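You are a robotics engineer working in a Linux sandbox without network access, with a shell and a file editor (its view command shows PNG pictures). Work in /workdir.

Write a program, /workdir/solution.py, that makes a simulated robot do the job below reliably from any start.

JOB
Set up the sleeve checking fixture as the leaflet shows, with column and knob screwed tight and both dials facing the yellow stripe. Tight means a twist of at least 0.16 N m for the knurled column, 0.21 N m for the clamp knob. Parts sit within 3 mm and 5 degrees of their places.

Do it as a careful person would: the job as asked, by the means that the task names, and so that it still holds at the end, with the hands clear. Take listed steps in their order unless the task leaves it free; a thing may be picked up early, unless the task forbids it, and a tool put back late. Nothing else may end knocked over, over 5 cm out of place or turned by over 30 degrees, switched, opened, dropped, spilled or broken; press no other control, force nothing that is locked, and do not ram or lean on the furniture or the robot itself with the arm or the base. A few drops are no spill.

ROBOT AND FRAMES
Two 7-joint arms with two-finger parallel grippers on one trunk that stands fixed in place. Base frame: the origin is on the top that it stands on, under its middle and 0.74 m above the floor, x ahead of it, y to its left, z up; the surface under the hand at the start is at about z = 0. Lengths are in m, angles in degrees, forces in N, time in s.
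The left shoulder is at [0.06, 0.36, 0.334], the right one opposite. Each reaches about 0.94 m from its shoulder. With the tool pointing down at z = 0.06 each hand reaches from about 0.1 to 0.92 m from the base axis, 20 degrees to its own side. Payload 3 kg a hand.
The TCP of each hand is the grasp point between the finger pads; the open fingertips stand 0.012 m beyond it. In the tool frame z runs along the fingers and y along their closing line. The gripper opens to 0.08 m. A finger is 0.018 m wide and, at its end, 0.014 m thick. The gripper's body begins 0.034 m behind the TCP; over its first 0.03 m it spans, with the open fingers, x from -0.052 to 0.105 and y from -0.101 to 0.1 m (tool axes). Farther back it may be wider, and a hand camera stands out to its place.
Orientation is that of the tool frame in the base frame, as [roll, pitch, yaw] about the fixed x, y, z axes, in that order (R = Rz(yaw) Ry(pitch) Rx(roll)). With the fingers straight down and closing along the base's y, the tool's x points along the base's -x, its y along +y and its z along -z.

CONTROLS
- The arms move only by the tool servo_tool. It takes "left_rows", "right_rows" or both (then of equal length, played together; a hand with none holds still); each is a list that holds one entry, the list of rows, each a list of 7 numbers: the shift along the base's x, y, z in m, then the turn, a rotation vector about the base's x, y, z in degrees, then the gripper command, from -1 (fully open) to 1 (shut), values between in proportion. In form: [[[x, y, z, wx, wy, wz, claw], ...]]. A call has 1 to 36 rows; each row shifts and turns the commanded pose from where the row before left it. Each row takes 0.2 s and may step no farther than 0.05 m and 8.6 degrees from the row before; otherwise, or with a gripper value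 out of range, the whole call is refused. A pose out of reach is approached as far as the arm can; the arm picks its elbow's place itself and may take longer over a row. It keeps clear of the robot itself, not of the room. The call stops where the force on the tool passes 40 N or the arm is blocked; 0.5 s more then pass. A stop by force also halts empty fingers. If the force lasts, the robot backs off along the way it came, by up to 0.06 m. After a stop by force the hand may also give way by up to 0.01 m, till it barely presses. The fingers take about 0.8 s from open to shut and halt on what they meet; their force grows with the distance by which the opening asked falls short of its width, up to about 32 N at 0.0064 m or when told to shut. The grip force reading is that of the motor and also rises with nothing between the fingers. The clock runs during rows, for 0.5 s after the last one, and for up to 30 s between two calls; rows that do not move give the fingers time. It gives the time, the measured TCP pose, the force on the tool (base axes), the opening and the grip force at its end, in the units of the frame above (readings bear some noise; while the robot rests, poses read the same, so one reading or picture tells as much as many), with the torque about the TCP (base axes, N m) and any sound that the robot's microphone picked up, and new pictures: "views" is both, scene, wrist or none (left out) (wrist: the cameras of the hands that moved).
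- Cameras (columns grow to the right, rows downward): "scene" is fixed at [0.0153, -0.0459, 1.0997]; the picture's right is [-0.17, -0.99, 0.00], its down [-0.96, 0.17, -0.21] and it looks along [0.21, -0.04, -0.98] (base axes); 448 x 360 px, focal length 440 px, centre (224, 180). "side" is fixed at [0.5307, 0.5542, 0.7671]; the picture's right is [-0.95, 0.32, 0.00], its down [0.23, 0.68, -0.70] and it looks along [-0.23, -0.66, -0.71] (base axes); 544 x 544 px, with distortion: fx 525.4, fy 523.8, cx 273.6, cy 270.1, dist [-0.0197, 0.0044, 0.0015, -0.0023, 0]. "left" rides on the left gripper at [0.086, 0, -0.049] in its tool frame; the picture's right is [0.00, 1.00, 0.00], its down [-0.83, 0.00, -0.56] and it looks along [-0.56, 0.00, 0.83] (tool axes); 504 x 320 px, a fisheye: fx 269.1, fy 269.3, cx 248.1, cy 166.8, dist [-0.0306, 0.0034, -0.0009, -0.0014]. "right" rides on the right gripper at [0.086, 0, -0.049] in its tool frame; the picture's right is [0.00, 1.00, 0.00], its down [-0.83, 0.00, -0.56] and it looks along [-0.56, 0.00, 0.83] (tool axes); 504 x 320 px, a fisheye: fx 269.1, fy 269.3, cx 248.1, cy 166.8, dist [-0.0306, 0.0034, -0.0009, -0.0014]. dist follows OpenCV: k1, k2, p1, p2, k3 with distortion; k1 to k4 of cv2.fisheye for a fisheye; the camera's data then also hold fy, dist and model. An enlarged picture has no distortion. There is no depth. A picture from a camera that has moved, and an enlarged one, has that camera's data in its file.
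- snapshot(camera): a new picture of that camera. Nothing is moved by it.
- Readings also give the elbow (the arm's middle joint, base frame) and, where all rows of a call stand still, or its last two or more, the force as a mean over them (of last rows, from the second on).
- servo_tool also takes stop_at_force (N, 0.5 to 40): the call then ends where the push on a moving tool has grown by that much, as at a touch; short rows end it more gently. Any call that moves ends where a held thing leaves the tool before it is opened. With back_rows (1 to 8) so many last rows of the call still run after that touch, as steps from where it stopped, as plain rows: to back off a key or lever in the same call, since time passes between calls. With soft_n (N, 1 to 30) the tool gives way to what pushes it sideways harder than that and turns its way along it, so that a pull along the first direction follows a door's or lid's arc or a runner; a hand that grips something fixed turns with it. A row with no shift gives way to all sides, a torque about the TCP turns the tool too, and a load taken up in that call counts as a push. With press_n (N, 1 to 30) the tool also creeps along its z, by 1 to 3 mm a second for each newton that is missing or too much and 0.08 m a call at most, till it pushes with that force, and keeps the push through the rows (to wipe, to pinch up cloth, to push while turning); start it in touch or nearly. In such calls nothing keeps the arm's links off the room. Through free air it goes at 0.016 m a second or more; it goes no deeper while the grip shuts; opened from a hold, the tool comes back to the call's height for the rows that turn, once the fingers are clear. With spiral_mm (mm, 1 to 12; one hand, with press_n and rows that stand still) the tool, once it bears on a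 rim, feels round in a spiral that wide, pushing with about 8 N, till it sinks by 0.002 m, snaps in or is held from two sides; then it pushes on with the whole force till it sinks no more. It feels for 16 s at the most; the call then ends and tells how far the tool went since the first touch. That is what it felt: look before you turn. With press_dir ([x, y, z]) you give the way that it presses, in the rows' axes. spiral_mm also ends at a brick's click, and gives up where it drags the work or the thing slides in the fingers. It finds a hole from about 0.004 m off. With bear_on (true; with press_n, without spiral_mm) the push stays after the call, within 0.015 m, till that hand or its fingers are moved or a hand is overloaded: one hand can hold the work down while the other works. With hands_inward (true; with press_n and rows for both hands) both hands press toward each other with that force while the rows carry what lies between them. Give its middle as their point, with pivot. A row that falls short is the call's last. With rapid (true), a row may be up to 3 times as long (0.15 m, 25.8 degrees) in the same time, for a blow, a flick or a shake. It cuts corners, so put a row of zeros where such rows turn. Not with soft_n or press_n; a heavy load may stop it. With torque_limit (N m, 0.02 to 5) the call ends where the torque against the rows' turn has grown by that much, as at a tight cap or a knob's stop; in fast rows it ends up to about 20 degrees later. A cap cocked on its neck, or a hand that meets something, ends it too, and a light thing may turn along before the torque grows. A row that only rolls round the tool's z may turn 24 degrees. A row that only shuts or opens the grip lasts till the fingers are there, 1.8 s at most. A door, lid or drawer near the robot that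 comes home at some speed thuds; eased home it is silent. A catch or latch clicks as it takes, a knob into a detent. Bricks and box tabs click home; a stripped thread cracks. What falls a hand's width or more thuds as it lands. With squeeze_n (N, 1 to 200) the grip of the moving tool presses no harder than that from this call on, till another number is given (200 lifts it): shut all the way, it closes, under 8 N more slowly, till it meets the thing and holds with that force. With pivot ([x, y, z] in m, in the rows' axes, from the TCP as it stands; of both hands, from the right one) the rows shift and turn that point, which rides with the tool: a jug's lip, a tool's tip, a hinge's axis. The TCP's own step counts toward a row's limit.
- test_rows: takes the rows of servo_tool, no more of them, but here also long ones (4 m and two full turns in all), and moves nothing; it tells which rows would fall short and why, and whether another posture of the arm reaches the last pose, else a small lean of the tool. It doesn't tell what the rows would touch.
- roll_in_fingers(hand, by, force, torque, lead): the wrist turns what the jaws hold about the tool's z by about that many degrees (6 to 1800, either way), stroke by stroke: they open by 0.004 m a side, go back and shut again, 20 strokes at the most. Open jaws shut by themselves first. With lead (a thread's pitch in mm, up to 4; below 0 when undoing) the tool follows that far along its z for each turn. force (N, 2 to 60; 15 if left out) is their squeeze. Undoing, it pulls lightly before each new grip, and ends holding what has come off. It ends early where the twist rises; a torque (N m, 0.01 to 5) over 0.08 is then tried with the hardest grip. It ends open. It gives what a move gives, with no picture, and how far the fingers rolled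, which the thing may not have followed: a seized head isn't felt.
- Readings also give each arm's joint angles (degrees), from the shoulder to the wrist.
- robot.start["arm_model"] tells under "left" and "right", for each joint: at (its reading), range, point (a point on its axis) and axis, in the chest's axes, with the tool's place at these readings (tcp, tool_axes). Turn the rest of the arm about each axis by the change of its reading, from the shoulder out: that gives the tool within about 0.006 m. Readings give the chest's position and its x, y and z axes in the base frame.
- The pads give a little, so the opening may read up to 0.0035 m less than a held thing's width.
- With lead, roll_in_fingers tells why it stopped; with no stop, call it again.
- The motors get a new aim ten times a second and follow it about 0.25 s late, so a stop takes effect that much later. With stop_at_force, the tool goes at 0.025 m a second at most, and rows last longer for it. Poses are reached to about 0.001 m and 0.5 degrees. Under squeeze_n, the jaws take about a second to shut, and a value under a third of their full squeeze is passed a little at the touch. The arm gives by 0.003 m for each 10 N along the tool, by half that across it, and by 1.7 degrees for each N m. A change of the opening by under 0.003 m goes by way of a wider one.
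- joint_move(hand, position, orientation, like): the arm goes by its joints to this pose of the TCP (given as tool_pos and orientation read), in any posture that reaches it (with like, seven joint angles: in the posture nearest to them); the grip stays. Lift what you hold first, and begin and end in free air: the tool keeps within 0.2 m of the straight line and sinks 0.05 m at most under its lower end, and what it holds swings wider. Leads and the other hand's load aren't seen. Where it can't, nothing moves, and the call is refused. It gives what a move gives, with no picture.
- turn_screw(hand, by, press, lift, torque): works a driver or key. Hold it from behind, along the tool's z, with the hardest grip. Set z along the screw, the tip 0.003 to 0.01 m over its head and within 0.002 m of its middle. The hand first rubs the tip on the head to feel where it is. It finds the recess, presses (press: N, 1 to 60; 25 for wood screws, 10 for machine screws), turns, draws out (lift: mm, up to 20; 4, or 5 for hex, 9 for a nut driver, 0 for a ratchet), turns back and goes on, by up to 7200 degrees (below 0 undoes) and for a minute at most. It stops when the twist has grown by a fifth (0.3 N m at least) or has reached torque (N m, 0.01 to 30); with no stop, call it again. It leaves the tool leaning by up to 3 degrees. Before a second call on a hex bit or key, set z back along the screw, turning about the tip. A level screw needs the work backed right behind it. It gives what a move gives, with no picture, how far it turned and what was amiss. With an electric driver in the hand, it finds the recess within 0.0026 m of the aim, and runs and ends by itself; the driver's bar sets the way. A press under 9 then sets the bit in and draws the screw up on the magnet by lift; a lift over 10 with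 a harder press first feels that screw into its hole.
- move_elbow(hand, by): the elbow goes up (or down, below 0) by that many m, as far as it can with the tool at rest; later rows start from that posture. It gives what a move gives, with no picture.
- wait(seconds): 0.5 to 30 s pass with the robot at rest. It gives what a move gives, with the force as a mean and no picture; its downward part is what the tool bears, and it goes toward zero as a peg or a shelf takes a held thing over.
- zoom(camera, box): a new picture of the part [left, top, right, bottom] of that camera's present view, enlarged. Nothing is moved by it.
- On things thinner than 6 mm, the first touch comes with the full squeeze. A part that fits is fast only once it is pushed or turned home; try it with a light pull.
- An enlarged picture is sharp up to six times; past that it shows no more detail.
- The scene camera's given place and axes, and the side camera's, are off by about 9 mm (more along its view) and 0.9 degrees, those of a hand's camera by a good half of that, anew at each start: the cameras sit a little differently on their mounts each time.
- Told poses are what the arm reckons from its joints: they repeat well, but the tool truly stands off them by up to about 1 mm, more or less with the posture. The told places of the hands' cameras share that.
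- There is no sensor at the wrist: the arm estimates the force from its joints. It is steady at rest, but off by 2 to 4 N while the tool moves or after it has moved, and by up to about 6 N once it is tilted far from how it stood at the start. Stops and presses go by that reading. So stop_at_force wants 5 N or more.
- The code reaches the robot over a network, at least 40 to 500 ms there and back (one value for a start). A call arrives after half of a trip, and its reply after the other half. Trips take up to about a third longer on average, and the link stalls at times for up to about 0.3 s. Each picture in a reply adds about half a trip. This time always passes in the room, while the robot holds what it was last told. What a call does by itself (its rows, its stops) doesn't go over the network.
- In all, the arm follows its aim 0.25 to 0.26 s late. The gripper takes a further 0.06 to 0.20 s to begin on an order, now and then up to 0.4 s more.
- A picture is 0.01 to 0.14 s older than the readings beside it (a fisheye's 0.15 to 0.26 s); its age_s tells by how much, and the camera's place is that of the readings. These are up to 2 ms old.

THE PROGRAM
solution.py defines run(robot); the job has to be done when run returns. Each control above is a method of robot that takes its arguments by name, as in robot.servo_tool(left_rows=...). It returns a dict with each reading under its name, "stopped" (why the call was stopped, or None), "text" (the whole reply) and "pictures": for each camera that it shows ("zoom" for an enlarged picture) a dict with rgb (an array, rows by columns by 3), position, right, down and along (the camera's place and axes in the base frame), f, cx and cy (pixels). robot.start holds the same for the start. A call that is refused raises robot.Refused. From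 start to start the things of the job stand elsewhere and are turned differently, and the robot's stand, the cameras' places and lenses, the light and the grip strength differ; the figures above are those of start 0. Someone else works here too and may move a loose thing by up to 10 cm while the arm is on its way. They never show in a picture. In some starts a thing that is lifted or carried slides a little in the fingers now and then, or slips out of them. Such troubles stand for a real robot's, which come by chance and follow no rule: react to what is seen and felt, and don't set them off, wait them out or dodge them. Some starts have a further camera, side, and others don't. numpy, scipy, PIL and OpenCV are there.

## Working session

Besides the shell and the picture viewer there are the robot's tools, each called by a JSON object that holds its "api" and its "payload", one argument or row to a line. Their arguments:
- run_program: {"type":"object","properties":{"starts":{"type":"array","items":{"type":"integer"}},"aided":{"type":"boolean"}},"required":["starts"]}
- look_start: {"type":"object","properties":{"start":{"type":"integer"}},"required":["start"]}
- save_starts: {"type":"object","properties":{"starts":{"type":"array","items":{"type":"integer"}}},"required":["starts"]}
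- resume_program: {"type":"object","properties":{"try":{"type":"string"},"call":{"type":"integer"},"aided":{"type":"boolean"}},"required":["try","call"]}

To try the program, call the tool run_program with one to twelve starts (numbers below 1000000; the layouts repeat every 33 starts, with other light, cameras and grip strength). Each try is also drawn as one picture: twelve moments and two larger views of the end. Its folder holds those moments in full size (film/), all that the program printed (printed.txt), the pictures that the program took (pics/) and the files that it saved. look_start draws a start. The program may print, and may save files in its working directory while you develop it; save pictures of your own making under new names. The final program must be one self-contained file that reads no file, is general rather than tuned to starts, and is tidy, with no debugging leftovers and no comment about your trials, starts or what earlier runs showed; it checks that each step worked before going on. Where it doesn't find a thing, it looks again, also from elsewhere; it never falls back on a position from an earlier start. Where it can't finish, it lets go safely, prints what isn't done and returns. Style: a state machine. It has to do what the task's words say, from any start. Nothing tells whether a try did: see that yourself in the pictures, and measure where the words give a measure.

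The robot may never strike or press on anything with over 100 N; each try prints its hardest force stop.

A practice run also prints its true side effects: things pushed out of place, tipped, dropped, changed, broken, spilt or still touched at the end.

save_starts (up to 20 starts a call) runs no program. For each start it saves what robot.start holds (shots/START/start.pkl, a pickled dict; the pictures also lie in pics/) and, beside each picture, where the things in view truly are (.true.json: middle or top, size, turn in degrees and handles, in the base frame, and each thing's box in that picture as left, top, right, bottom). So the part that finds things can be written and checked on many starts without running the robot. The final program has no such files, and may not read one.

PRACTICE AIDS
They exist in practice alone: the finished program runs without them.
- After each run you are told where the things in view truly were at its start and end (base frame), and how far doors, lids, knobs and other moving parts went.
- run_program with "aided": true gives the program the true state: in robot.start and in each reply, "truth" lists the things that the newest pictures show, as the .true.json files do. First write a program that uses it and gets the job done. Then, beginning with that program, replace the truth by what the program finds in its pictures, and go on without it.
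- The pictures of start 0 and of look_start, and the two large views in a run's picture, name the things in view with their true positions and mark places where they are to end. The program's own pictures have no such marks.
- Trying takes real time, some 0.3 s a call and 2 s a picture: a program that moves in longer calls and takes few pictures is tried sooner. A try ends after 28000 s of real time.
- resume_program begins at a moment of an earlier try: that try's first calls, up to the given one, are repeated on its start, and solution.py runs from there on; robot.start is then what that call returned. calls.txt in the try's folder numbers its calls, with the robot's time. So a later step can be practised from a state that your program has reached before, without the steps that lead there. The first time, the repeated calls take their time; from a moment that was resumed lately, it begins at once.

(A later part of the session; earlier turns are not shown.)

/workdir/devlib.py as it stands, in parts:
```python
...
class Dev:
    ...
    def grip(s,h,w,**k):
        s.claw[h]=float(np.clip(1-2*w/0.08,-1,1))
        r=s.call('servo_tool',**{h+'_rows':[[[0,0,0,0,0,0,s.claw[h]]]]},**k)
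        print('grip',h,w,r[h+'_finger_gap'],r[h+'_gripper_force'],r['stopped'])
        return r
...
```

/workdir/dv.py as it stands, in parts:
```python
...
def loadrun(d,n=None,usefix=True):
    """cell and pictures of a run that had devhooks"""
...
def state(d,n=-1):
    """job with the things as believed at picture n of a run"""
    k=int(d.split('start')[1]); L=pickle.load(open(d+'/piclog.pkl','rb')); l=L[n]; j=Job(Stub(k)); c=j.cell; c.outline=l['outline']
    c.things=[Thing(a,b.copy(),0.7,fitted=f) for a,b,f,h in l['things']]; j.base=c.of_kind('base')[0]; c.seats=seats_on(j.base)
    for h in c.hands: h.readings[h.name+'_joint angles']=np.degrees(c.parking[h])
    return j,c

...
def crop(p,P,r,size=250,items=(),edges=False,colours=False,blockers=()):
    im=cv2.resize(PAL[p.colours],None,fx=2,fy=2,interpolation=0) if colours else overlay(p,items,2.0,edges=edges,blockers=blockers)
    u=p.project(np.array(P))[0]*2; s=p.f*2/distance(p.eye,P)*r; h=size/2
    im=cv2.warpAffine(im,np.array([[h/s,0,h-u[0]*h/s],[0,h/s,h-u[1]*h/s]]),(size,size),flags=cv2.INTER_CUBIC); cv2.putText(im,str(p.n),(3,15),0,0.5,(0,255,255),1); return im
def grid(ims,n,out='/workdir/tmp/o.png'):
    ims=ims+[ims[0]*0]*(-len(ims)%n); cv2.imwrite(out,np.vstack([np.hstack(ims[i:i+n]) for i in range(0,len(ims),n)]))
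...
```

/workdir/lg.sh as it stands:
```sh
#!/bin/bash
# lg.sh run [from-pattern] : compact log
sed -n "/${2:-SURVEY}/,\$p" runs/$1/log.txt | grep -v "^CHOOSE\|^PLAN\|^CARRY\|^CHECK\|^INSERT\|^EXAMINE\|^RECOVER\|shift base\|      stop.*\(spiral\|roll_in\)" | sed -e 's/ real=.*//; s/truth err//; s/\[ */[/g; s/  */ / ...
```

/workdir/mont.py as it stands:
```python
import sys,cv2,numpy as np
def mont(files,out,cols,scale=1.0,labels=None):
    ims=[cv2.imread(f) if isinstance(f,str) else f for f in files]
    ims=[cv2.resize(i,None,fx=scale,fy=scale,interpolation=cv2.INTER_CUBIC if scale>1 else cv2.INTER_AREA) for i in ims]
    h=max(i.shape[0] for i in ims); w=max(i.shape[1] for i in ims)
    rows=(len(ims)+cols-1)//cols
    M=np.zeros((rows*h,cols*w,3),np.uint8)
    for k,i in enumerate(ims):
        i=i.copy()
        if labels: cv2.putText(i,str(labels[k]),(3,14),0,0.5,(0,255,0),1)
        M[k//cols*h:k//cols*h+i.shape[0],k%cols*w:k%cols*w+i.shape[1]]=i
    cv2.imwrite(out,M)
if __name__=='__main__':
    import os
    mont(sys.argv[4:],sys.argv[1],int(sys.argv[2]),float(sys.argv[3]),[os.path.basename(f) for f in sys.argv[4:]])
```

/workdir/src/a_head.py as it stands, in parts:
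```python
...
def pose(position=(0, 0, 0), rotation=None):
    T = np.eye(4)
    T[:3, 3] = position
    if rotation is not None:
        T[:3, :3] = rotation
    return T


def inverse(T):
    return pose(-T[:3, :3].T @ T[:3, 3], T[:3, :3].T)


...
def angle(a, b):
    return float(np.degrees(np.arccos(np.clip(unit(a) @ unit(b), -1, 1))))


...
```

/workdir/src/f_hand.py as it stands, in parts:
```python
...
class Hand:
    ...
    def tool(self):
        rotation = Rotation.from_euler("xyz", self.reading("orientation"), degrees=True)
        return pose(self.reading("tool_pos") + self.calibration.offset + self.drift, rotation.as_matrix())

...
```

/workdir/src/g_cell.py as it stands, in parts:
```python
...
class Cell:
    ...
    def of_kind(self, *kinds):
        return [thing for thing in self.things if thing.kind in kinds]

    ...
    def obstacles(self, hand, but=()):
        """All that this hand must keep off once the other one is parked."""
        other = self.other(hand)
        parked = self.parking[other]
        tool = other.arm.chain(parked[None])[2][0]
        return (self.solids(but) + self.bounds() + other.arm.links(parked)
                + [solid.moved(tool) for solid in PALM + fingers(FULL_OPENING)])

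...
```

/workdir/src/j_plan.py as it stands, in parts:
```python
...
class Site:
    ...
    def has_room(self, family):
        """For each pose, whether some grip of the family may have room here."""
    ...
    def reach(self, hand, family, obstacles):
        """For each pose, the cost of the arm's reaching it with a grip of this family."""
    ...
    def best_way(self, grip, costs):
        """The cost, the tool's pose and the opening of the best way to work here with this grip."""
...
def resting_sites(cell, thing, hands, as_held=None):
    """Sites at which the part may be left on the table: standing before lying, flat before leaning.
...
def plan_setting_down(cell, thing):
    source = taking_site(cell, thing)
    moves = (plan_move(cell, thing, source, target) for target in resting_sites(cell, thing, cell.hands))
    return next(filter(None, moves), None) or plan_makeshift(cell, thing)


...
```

```bash
cd /workdir && grep -c DROP runs/049_*/log.txt | tr '\n' ' '; echo; ./lg.sh 049_start211 "TAKE bridge" 170 | head -80
```

```text
runs/049_start201/log.txt:4 runs/049_start202/log.txt:4 runs/049_start204/log.txt:4 runs/049_start206/log.txt:4 runs/049_start207/log.txt:4 runs/049_start210/log.txt:4 runs/049_start211/log.txt:2 runs/049_start212/log.txt:4 runs/049_start215/log.txt:4 runs/049_start219/log.txt:3 runs/049_start220/log.txt:4 runs/049_start222/log.txt:4 
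TAKE bridge t=1075
 plan left tilt 0 cost 1.2 open 8.0 to_seat True pad [0. 0. 14.] leave [0.3398 0.0693 0.094 ]
 shift bridge [0.3 0.4 -0. ] 0.83 124
 closed 27.6 [1.2 -1.1 -0.4]
 exc left servo_tool the bridge slipped out of the fingers
 !! TAKE the bridge slipped out of the fingers
 stop 1091.6 servo_tool {'sum': [0.0, 0.0, 112.6, 0.0, 0.0, 0.0], 'n': 6, 'claw': 1.0} stopped in row 2 (left hand): the held thing left the tool; the commanded pose is n
SEARCH bridge t=1092
 candidate bridge 0.75 [0.198 -0.084 0.005] | [0. -1.1 -0.6] tilt 0 yaw -130.0
 examine bridge 0.86 [0.198 -0.084 0.005] -> [0.1982 -0.0842 0.0056] tilt 0 [126, 127] [126, 127] False | [0.2 -1.2 -0.4] tilt 0 yaw -130.0
 examine bridge 0.86 [0.198 -0.084 0.006] -> [0.1982 -0.084 0.0058] tilt 0 [128, 129] [128, 129] False | [0.2 -1. -0.2] tilt 0 yaw -130.0
TAKE bridge t=1112
 plan left tilt 0 cost 1.2 open 8.0 to_seat True pad [0. 0. 14.] leave [0.3398 0.0693 0.094 ]
 shift bridge [0.3 0.5 0.1] 0.83 130
 closed 27.6 [0. -1.3 0.7]
 hold bridge [-0.4 0.4 -0.2] [-0.1 -0.2 -0. ] 0.78 131 27.6 tilt 0.4 | [0.3 -0.6 0.1] tilt 0 yaw -130.0
 DROP bridge [0.302 0.01 0.151]
 exc left servo_tool the bridge slipped out of the fingers
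 !! CARRY the bridge slipped out of the fingers
SEARCH bridge t=1138
 candidate bridge 0.5 [0.262 -0.054 0.017] | [1.1 -4. 3.2] tilt 90 yaw -79.0
 examine bridge 0.59 [0.262 -0.054 0.017] -> [0.258 -0.0509 0.0109] tilt 40 [133, 134] [133, 134] False | [-3. -0.9 -3.1] tilt 90 yaw -79.0
 examine bridge 0.6 [0.258 -0.051 0.011] -> [0.2569 -0.052 0.0085] tilt 40 [135, 136] [135, 136] False | [-4.1 -2. -5.5] tilt 90 yaw -79.0
 candidate bridge 0.84 [0.26 -0.051 0.008] | [-1. -0.8 -6. ] tilt 90 yaw -79.0
 examine bridge 0.59 [0.26 -0.051 0.008] -> [0.258 -0.0505 0.0113] tilt 40 [138, 139] [138, 139] False | [-3. -0.5 -2.7] tilt 90 yaw -79.0
SEARCH bridge t=1171
 candidate bridge 0.74 [0.26 -0.051 0.013] | [-0.7 -1.2 -0.7] tilt 90 yaw -79.0
 examine bridge 0.6 [0.26 -0.051 0.013] -> [0.2584 -0.0518 0.0109] tilt 40 [141, 142] [141, 142] False | [-2.6 -1.8 -3.1] tilt 90 yaw -79.0
 examine bridge 0.59 [0.258 -0.052 0.011] -> [0.2574 -0.0521 0.0086] tilt 40 [143, 144] [143, 144] False | [-3.6 -2.1 -5.4] tilt 90 yaw -79.0
 candidate bridge 0.83 [0.259 -0.051 0.008] | [-1.5 -0.9 -5.9] tilt 90 yaw -79.0
 examine bridge 0.72 [0.259 -0.051 0.008] -> [0.2605 -0.0513 0.0139] tilt 89 [146, 147] [146, 147] False | [-0.5 -1.3 -0.1] tilt 90 yaw -79.0
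 examine bridge 0.62 [0.26 -0.051 0.014] -> [0.2606 -0.0516 0.0142] tilt 89 [148, 149] [148, 149] False | [-0.4 -1.6 0.2] tilt 90 yaw -79.0
TAKE bridge t=1212
 plan left tilt 0.0 cost -1.6 open 5.6 to_seat False pad [-4.8 -6. 13.5] leave [0.1643 -0.0086 0.025 ]
 shift bridge [0.2 0.5 -0.5] 0.69 150
 closed 11.7 [-0.6 -1.9 1.3]
 hold bridge [0.4 0.2 0.1] [-0.1 -0.2 0. ] 0.73 151 11.7 tilt 89.1 | [-0.6 -0.8 0.4] tilt 91 yaw -79.0
 hold bridge [-0. -0. -0.1] [0. -0.1 -0. ] 0.73 152 11.7 tilt 89.2 | [-0.3 -0.5 0. ] tilt 91 yaw -64.0
SET_DOWN bridge t=1247
 examine bridge 0.89 [0.16 -0. 0.014] -> [0.1597 -0.001 0.0139] tilt 89 [153, 154] [153, 154] False | [-0.3 -1. -0.1] tilt 90 yaw -64.0
TAKE bridge t=1269
 plan left tilt 0.0 cost -1.9 open 8.7 to_seat False pad [1.6 -6. 7.5] leave [0.1607 -0.0011 0.0218]
 shift bridge [0.6 0.7 -0.5] 0.62 155
 closed 11.7 [1.8 -1.8 -0.3]
 hold bridge [0.4 -0. -0.2] [0.2 0.1 0.2] 0.63 156 11.7 tilt 88.8 | [0.5 -0.9 -0.3] tilt 91 yaw -64.0
 hold bridge [0.2 0.3 -0.2] [-0. -0.1 -0.3] 0.72 157 11.7 tilt 88.9 | [0. -1. 0.7] tilt 91 yaw -64.0
SET_DOWN bridge t=1302
 examine bridge 0.89 [0.16 0. 0.015] -> [0.1597 -0.0002 0.0139] tilt 91 [158, 159] [158, 159] False | [-0.3 -1.2 -0.1] tilt 90 yaw -64.0
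TAKE bridge t=1324
 plan left tilt 0.0 cost -1.9 open 8.1 to_seat False pad [0.2 -6. 6.1] leave [0.1626 0.0006 0.0197]
 shift bridge [0.3 0.5 0.1] 0.83 160
 closed 11.7 [0.6 -2.4 1.6]
 hold bridge [1.2 0.1 1.5] [0.7 -0.3 0. ] 0.71 161 11.7 tilt 91.4 | [-0.2 0. -0.5] tilt 91 yaw -64.0
 hold bridge [-0. -0.1 -0.3] [0.4 -0.2 0.1] 0.74 162 11.7 tilt 90.8 | [-0.5 0.3 -0.6] tilt 90 yaw -64.0
SET_DOWN bridge t=1355
 examine bridge 0.76 [0.16 -0. 0.014] -> [0.1599 0.0097 0.0111] tilt 117 [163, 164, 165] [163, 165] False | [-1.1 10.7 -2.9] tilt 90 yaw -64.0
 candidate bridge 0.85 [0.161 -0.002 0.013] | [0.1 -0.5 -0.8] tilt 90 yaw -64.0
 examine bridge 0.59 [0.161 -0.002 0.013] -> [0.1602 -0.0019 0.0139] tilt 91 [167, 168] [167, 168] False | [-0.8 -0.9 -0.1] tilt 90 yaw -64.0
 examine bridge 0.9 [0.16 -0.002 0.014] -> [0.1604 -0.0019 0.0136] tilt 91 [169, 170] [169, 170] False | [-0.6 -0.9 -0.4] tilt 90 yaw -64.0
TAKE bridge t=1405
 plan left tilt 0.0 cost -1.9 open 7.7 to_seat False pad [0.5 -6. 7.5] leave [0.164 0.001 0.0205]
 shift bridge [-0. 0.3 0. ] 0.82 171
 closed 11.7 [1.1 -2.2 1.1]
 hold bridge [0.7 -0. 0.1] [0.7 -0. 0.1] 0.74 172 11.7 tilt 92.6 | [-0.1 0.2 -0.4] tilt 92 yaw -63.0
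 hold bridge [0.3 0. -0.2] [0.4 -0.3 0.1] 0.77 173 11.7 tilt 92.3 | [-0.2 0.3 0.4] tilt 91 yaw -63.0
SET_DOWN bridge t=1435
 examine bridge 0.58 [0.16 -0.001 0.014] -> [0.1684 0.0015 0.0316] tilt 37 [174, 175] [174, 175] False | [7.4 2.5 17.6] tilt 90 yaw -64.0
TAKE bridge t=1458
 plan right tilt -20 cost 18.9 open 8.0 to_seat True pad [7.2 -0. 17.9] leave [0.3398 0.07 0.0993]
 shift bridge [0.2 0. -0.1] 0.22 176
 examine bridge 0.82 [0.168 0.002 0.032] -> [0.1611 -0.0021 0.0136] tilt 91 [177, 178] [177, 178] False | [0.1 -1.1 -0.4] tilt 90 yaw -64.0
TAKE bridge t=1490
 plan left tilt 0.0 cost -1.9 open 8.9 to_seat False pad [-3. -6. 7.4] leave [0.161 0.0003 0.0221]
 shift bridge [-0.7 -0. 0. ] 0.81 179
 closed 11.7 [1.5 -0.5 1.6]
 hold bridge [0.9 0.1 -0. ] [0.7 -0.3 0.1] 0.74 180 11.7 tilt 91.2 | [-0.7 -0.5 -0.1] tilt 90 yaw -64.0
 hold bridge [0.3 -0.1 -0.3] [0.3 -0.3 0.3] 0.77 181 11.7 tilt 91.2 | [-0.9 0.1 0.1] tilt 90 yaw -64.0
SET_DOWN bridge t=1524
GIVE_UP bridge t=1536
END 1969
```

```bash
cd /workdir && ./lg.sh 049_start219 "TAKE knob" 170 | head -120; grep -n "DROP" runs/049_start201/log.txt
```

```text
TAKE knob t=1365
 plan right tilt 0 cost 0.6 open 8.0 to_seat True pad [0. 0. 14.5] leave [0.3394 0.1463 0.1145]
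 shift knob [0.2 0. 0.1] 0.75 145
 closed 31.9 [0.1 1.6 0.3]
 DROP knob [0.279 0.057 0.154]
 exc right servo_tool the knob slipped out of the fingers
 !! CARRY the knob slipped out of the fingers
SEARCH knob t=1393
 candidate knob 0.53 [-0.038 0.161 0.023] | [13.4 -2.1 13.1] tilt 180 yaw 115.0
 examine knob 0.62 [-0.038 0.161 0.023] -> [-0.0514 0.1635 0.009 ] tilt 178 [150, 151] [150, 151] False | [-0.4 0.5 -1. ] tilt 180 yaw 115.0
 examine knob 0.62 [-0.051 0.163 0.009] -> [-0.0514 0.1633 0.0095] tilt 178 [152, 153] [152, 153] False | [-0.4 0.3 -0.5] tilt 180 yaw 115.0
TAKE knob t=1443
 plan left tilt 0.0 cost 3.8 open 6.8 to_seat False pad [2.3 -0. -1.1] leave [0.1583 0.0019 0.0189]
 shift knob [0.1 -0.1 0. ] 0.54 154
 closed 31.9 [0.4 -0.5 0. ]
 hold knob [-0. -0.3 -1.6] [-0. -0.6 0. ] 0.64 155 31.9 tilt 179.4 | [0. 0.3 0.7] tilt 180 yaw 175.0
SET_DOWN knob t=1495
 examine knob 0.64 [0.16 -0.001 0.01 ] -> [0.1602 -0.0009 0.012 ] tilt 1 [156, 157] [156, 157] False | [0.2 0.1 2. ] tilt 180 yaw 175.0
TAKE knob t=1520
 plan right tilt 0 cost 2.7 open 8.0 to_seat True pad [0. 0. 14.5] leave [0.3394 0.1463 0.1145]
 shift knob [0.1 -0.5 0.7] 0.54 158
 closed 31.9 [1. 1.2 1.1]
 hold knob [-0.3 -0.1 -0.8] [0. 0.5 0. ] 0.55 159 31.9 tilt 0.3 | [-0.6 -0.2 0.9] tilt 180 yaw -141.0
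 hold knob [0.1 -0.1 0.1] [0. 0.3 0. ] 0.56 160 31.9 tilt 0.2 | [-1.3 -0.5 1.4] tilt 179 yaw -140.0
 shift column [0.2 -0.3 0.1] 0.34 160
 down 12.2 drop 0.0 [0.6 0.6] [2.1 1.5 2.2]
 spiral 11.7 [0. 1.3]
 hold knob [0.2 -0. -0.2] [0. 0.2 0. ] 0.56 161 31.9 tilt 0.5 | [-0.5 0.1 1.5] tilt 179 yaw -142.0
 beside 1.9 0.5
 hold knob [0.1 0.1 0. ] [-0. 0.1 0. ] 0.57 162 31.9 tilt 0.5 | [-0.5 0. 1.3] tilt 179 yaw -141.0
 hold knob [0.3 0.1 -0.2] [0. 0.1 -0. ] 0.59 163 31.9 tilt 0.3 | [-0.6 -0.5 1.1] tilt 179 yaw -111.0
 hold knob [-0.1 -0. -0. ] [0. 0.1 -0. ] 0.6 164 31.9 tilt 0.4 | [-0.7 -0.1 1. ] tilt 179 yaw -110.0
 shift column [0.3 -0.2 0.1] 0.36 164
 down 12.3 drop 0.0 [0.4 0.2] [1.6 1.4 2.4]
 spiral 11.9 [0.3 1.1]
 hold knob [0.1 0. 0. ] [0. 0.1 -0. ] 0.61 165 31.9 tilt 0.3 | [-0.9 -0.7 1.8] tilt 179 yaw -112.0
 beside 1.2 0.3
 hold knob [0.1 -0. -0.1] [0. 0. 0.] 0.58 166 31.9 tilt 0.3 | [-0.1 0.3 1. ] tilt 179 yaw -111.0
 hold knob [-0.4 0.4 0.3] [-0. -0.2 -0. ] 0.54 167 31.9 tilt 0.2 | [0.8 -0.4 1.2] tilt 179 yaw -66.0
 hold knob [0.3 -0.2 -0.3] [-0. 0.1 -0. ] 0.54 168 31.9 tilt 0.4 | [-0.5 -0.1 1.1] tilt 179 yaw -65.0
 shift column [0.1 -0.1 0.1] 0.38 168
 down 12.3 drop 0.0 [0.3 1.1] [1.2 2.2 -0.1]
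 spiral 12.0 [-0.6 1.6]
 hold knob [-0.3 0.2 0.4] [-0.1 -0.1 -0. ] 0.52 169 31.9 tilt 0.4 | [0.8 0. 1.3] tilt 178 yaw -66.0
 beside 1.8 0.4
 !! INSERT the knob does not go in
 hold knob [0.1 -0.2 -0.2] [-0. -0.1 -0. ] 0.56 170 31.9 tilt 0.4 | [-0.1 0.1 0.8] tilt 178 yaw -66.0
 hold knob [0.6 -0.2 4.6] [-0. -0. 0.] 0.57 171 31.6 tilt 0.1 | [-0.4 0.4 1.8] tilt 179 yaw 25.0
SET_DOWN knob t=1674
 examine knob 0.65 [0.16 -0.001 0.011] -> [0.1597 -0.0006 0.0125] tilt 1 [172, 173] [172, 173] False | [-0.3 -0.6 2.5] tilt 180 yaw 25.0
TAKE knob t=1697
 plan right tilt 0 cost 2.0 open 8.0 to_seat True pad [0. 0. 14.5] leave [0.3394 0.1463 0.1145]
 shift knob [-0.2 -0.5 0.8] 0.53 174
 closed 31.9 [0.4 0.1 -0.4]
 hold knob [-1.5 0. -0.9] [-0. 0.2 -0. ] 0.53 175 31.9 tilt 0.3 | [-0.2 1.4 0.7] tilt 180 yaw -65.0
 hold knob [-0.1 0. -0. ] [-0. 0.1 -0. ] 0.54 176 31.9 tilt 0.3 | [-0.6 1.5 1. ] tilt 180 yaw -65.0
 shift column [0.6 0.2 0. ] 0.47 176
 down 11.4 drop 0.0 [0.3 0.5] [1.1 1.8 1.5]
 spiral 11.4 [-0.2 1.1]
 hold knob [0.5 -0.2 -0.3] [-0. 0.3 0. ] 0.54 177 31.9 tilt 0.1 | [-0.7 1.6 0.3] tilt 180 yaw -67.0
 beside 1.5 0.1
 hold knob [0.2 -0. -0.1] [0. 0.2 0. ] 0.54 178 31.9 tilt 0.4 | [-0.4 1.4 0.4] tilt 180 yaw -66.0
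 hold knob [-0.5 0.2 0.4] [-0. -0.1 -0. ] 0.53 179 31.9 tilt 0.3 | [0.5 1.7 0.7] tilt 179 yaw -96.0
 hold knob [0.2 0.1 -0.1] [-0. 0.1 -0. ] 0.5 180 31.9 tilt 0.3 | [-0.4 1.2 1. ] tilt 180 yaw -96.0
 shift column [0.3 0. 0. ] 0.32 180
 down 11.9 drop 0.0 [0.3 0.2] [0.1 1.5 0.5]
 spiral 11.7 [-0.5 1.3]
 hold knob [-0.2 -0. 0.2] [-0. -0. -0.] 0.5 181 31.9 tilt 0.3 | [0.2 1.5 -0. ] tilt 179 yaw -96.0
 beside 2.1 0.3
 hold knob [-0.2 -0. 0. ] [-0. -0.1 -0. ] 0.51 182 31.9 tilt 0.2 | [0.3 1.7 0.1] tilt 179 yaw -95.0
 hold knob [0.1 -0.1 0. ] [-0. 0. -0.] 0.57 183 31.9 tilt 0.2 | [0.9 1. 0.3] tilt 180 yaw -126.0
 hold knob [-0. 0.1 -0.1] [-0. -0. -0.] 0.56 184 31.9 tilt 0.2 | [0.4 1. 0.6] tilt 179 yaw -125.0
 shift column [0.2 0.2 0.1] 0.44 184
 down 11.8 drop 0.0 [0.3 0.3] [0.6 1.2 2. ]
 spiral 11.5 [0. 1.8]
 hold knob [-0. 0.1 0. ] [-0. -0. -0.] 0.56 185 31.9 tilt 0.2 | [0.3 1.6 0.1] tilt 180 yaw -127.0
 beside 2.3 0.2
 !! INSERT the knob does not go in
 hold knob [0.6 -0.2 -0.3] [0. 0.3 0. ] 0.57 186 31.9 tilt 0.4 | [0.6 0.4 1.1] tilt 180 yaw -126.0
 hold knob [0.5 -0.1 -0.2] [0.1 0.3 0. ] 0.57 187 31.9 tilt 0.3 | [0.5 -0.2 0.8] tilt 179 yaw -125.0
SET_DOWN knob t=1829
 examine knob 0.63 [0.161 0.001 0.011] -> [0.1599 0.0008 0.0119] tilt 1 [188, 189] [188, 189] False | [0.9 1.8 -135.1] tilt 179 yaw -125.0
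TAKE knob t=1853
 plan right tilt 0 cost 2.0 open 8.0 to_seat True pad [0. 0. 14.5] leave [0.3394 0.1463 0.1145]
 shift knob [-0. -0.8 0.9] 0.51 190
 closed 31.9 [1. 1.1 1.2]
 hold knob [-0.8 -0.3 -1.2] [0. 0.4 0. ] 0.56 191 31.9 tilt 0.6 | [0.4 -0.5 0.4] tilt 180 yaw 9.0
 hold knob [0. 0. 0.1] [0. 0.3 0. ] 0.58 192 31.9 tilt 0.3 | [0.9 -0.4 1.3] tilt 179 yaw 9.0
 shift column [0.5 -0.2 0.2] 0.37 192
 down 11.8 drop 0.0 [0.7 0.5] [0.5 1.2 0.6]
 spiral 11.8 [0.2 1.9]
 hold knob [0.2 -0.1 -0.2] [0.1 0.1 0. ] 0.58 193 31.9 tilt 0.1 | [0.5 0.1 0.6] tilt 179 yaw 10.0
 beside 1.8 0.1
 hold knob [-0. 0. 0.] [0. 0.2 0. ] 0.57 194 31.9 tilt 0.4 | [0.2 0.1 1.1] tilt 179 yaw 9.0
 hold knob [0.2 -0. -0.1] [0.1 0. 0. ] 0.59 195 31.9 tilt 0.2 | [0. -0.3 0.9] tilt 179 yaw 10.0
 shift column [0.2 -0.3 0.1] 0.4 195
 down 12.6 drop 0.0 [0.7 1. ] [1.3 1.2 1.4]
 spiral 11.9 [0.3 2.2]
 hold knob [-0.1 0. 0.1] [0. 0.1 0. ] 0.57 196 31.9 tilt 0.4 | [0.4 -0.7 0.4] tilt 179 yaw 10.0
 beside 2.3 0.4
 !! CARRY the right arm does not reach there
 hold knob [0.1 0.1 -0.1] [-0. 0.1 0. ] 0.59 197 31.9 tilt 0.2 | [0.7 -0.5 1.2] tilt 179 yaw 9.0
 hold knob [0. -0.1 -0. ] [0. -0. 0.] 0.57 198 31.9 tilt 0.1 | [0.2 0.5 1.5] tilt 179 yaw 54.0
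SET_DOWN knob t=1953
 examine knob 0.64 [0.16 -0. 0.011] -> [0.1593 -0.0004 0.0122] tilt 1 [199, 200] [199, 200] False | [-0.7 0.6 -133.8] tilt 179 yaw 54.0
TAKE knob t=1977
 plan right tilt 0 cost 2.0 open 8.0 to_seat True pad [0. 0. 14.5] leave [0.3394 0.1463 0.1145]
 shift knob [-0.1 -0.8 0.9] 0.52 201
 closed 31.9 [0.7 1.2 0.4]
 hold knob [-1.1 -0.1 -0.3] [0. 0.2 -0. ] 0.58 202 31.9 tilt 0.2 | [-1.3 0.9 0.4] tilt 179 yaw -35.0
 hold knob [0.3 -0. -0.2] [0. 0.2 0. ] 0.59 203 31.9 tilt 0.3 | [-0.7 1. 1. ] tilt 179 yaw -36.0
 shift column [0.4 0.2 -0. ] 0.45 203
 down 11.4 drop 0.0 [0.7 0.4] [0.8 1. 0.5]
 spiral 11.2 [0.5 0.1]
 hold knob [0.2 -0.1 -0. ] [0.1 0.2 0. ] 0.58 204 31.9 tilt 0.4 | [-1. 1. 0.7] tilt 179 yaw -34.0
 beside 1.0 0.4
 hold knob [0.1 -0.1 -0.1] [0. 0.1 0. ] 0.58 205 31.9 tilt 0.6 | [-0.1 1. 1.2] tilt 180 yaw -35.0
 hold knob [-0.3 0.1 -0. ] [0. -0.1 0. ] 0.59 206 31.9 tilt 0.2 | [-0.7 0.2 0.7] tilt 179 yaw -6.0
 hold knob [0.1 0.1 0.2] [0. -0. 0.] 0.57 207 31.9 tilt 0.3 | [-0.7 0.2 1.4] tilt 179 yaw -6.0
 shift column [0.1 0.1 0.1] 0.4 207
116:   DROP spigot [0.188 0.581 0.177]
229:   DROP bridge [0.394 0.018 0.163]
286:   DROP knob [ 0.572 -0.093  0.168]
370:   DROP dial [0.455 0.532 0.195]
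```

```bash
cd /workdir && export PYTHONPATH=.:$PYTHONPATH OMP_NUM_THREADS=1 OPENBLAS_NUM_THREADS=1 && cat > tmp/f1.py <<'E'
from dv import *
d='runs/049_start219'
c,pics=loadrun(d,[143,144,145,152,153,156,157,158,172,173,159,160]); L=pickle.load(open(d+'/piclog.pkl','rb'))
ims=[crop(p,p.target,0.03,250) for p in pics]; cs=[crop(p,p.target,0.03,250,colours=True) for p in pics]
grid(ims[:6]+cs[:6]+ims[6:]+cs[6:],6)
E
python3 tmp/f1.py
cat > tmp/f2.py <<'E'
from dv import *
d='runs/049_start211'
j,c=state(d,155); t=c.of_kind('bridge')[0]; print(t.pose.round(2))
t0=time.time(); m=plan_setting_down(c,t); print(time.time()-t0, m.hand.name, m.grip.tool.round(3), angle((m.leaving@inverse(m.grip.tool))[:3,2],Z))
hand=m.hand; ob=c.obstacles(hand,but=[t])
for k,s in enumerate(resting_sites(c,t,[hand],(m.taking,inverse(m.grip.tool)))):
    r=s.reach(hand,[m.grip],ob); print(k,round(angle(s.poses[0][:3,2],Z)),s.poses[0][:3,3].round(2),s.has_room([m.grip]).sum(),np.isfinite(r).sum(),s.best_way(m.grip,r)[0])
    if k>7: break
E
python3 tmp/f2.py
```

```text
[[-0.02  0.44 -0.9   0.17]
 [-0.01 -0.9  -0.44  0.  ]
 [-1.    0.    0.02  0.01]
 [ 0.    0.    0.    1.  ]]
7.068557977676392 left [[ 0.461  0.     0.888 -0.006]
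 [ 0.888  0.    -0.461  0.001]
 [-0.     1.     0.     0.006]
 [ 0.     0.     0.     1.   ]] 88.0594824547341
0 0 [0.16 0.   0.  ] 0 0 inf
1 0 [0.54 0.52 0.  ] 0 0 inf
2 0 [0.16 0.1  0.  ] 0 0 inf
3 60 [0.15 0.   0.01] 0 0 inf
4 60 [0.53 0.52 0.01] 0 0 inf
5 60 [0.15 0.1  0.01] 0 0 inf
6 88 [0.17 0.   0.01] 9 9 0.20833199677151856
7 88 [0.55 0.52 0.01] 24 24 0.6235384196817372
8 88 [0.17 0.1  0.01] 21 9 0.706862797146939
```

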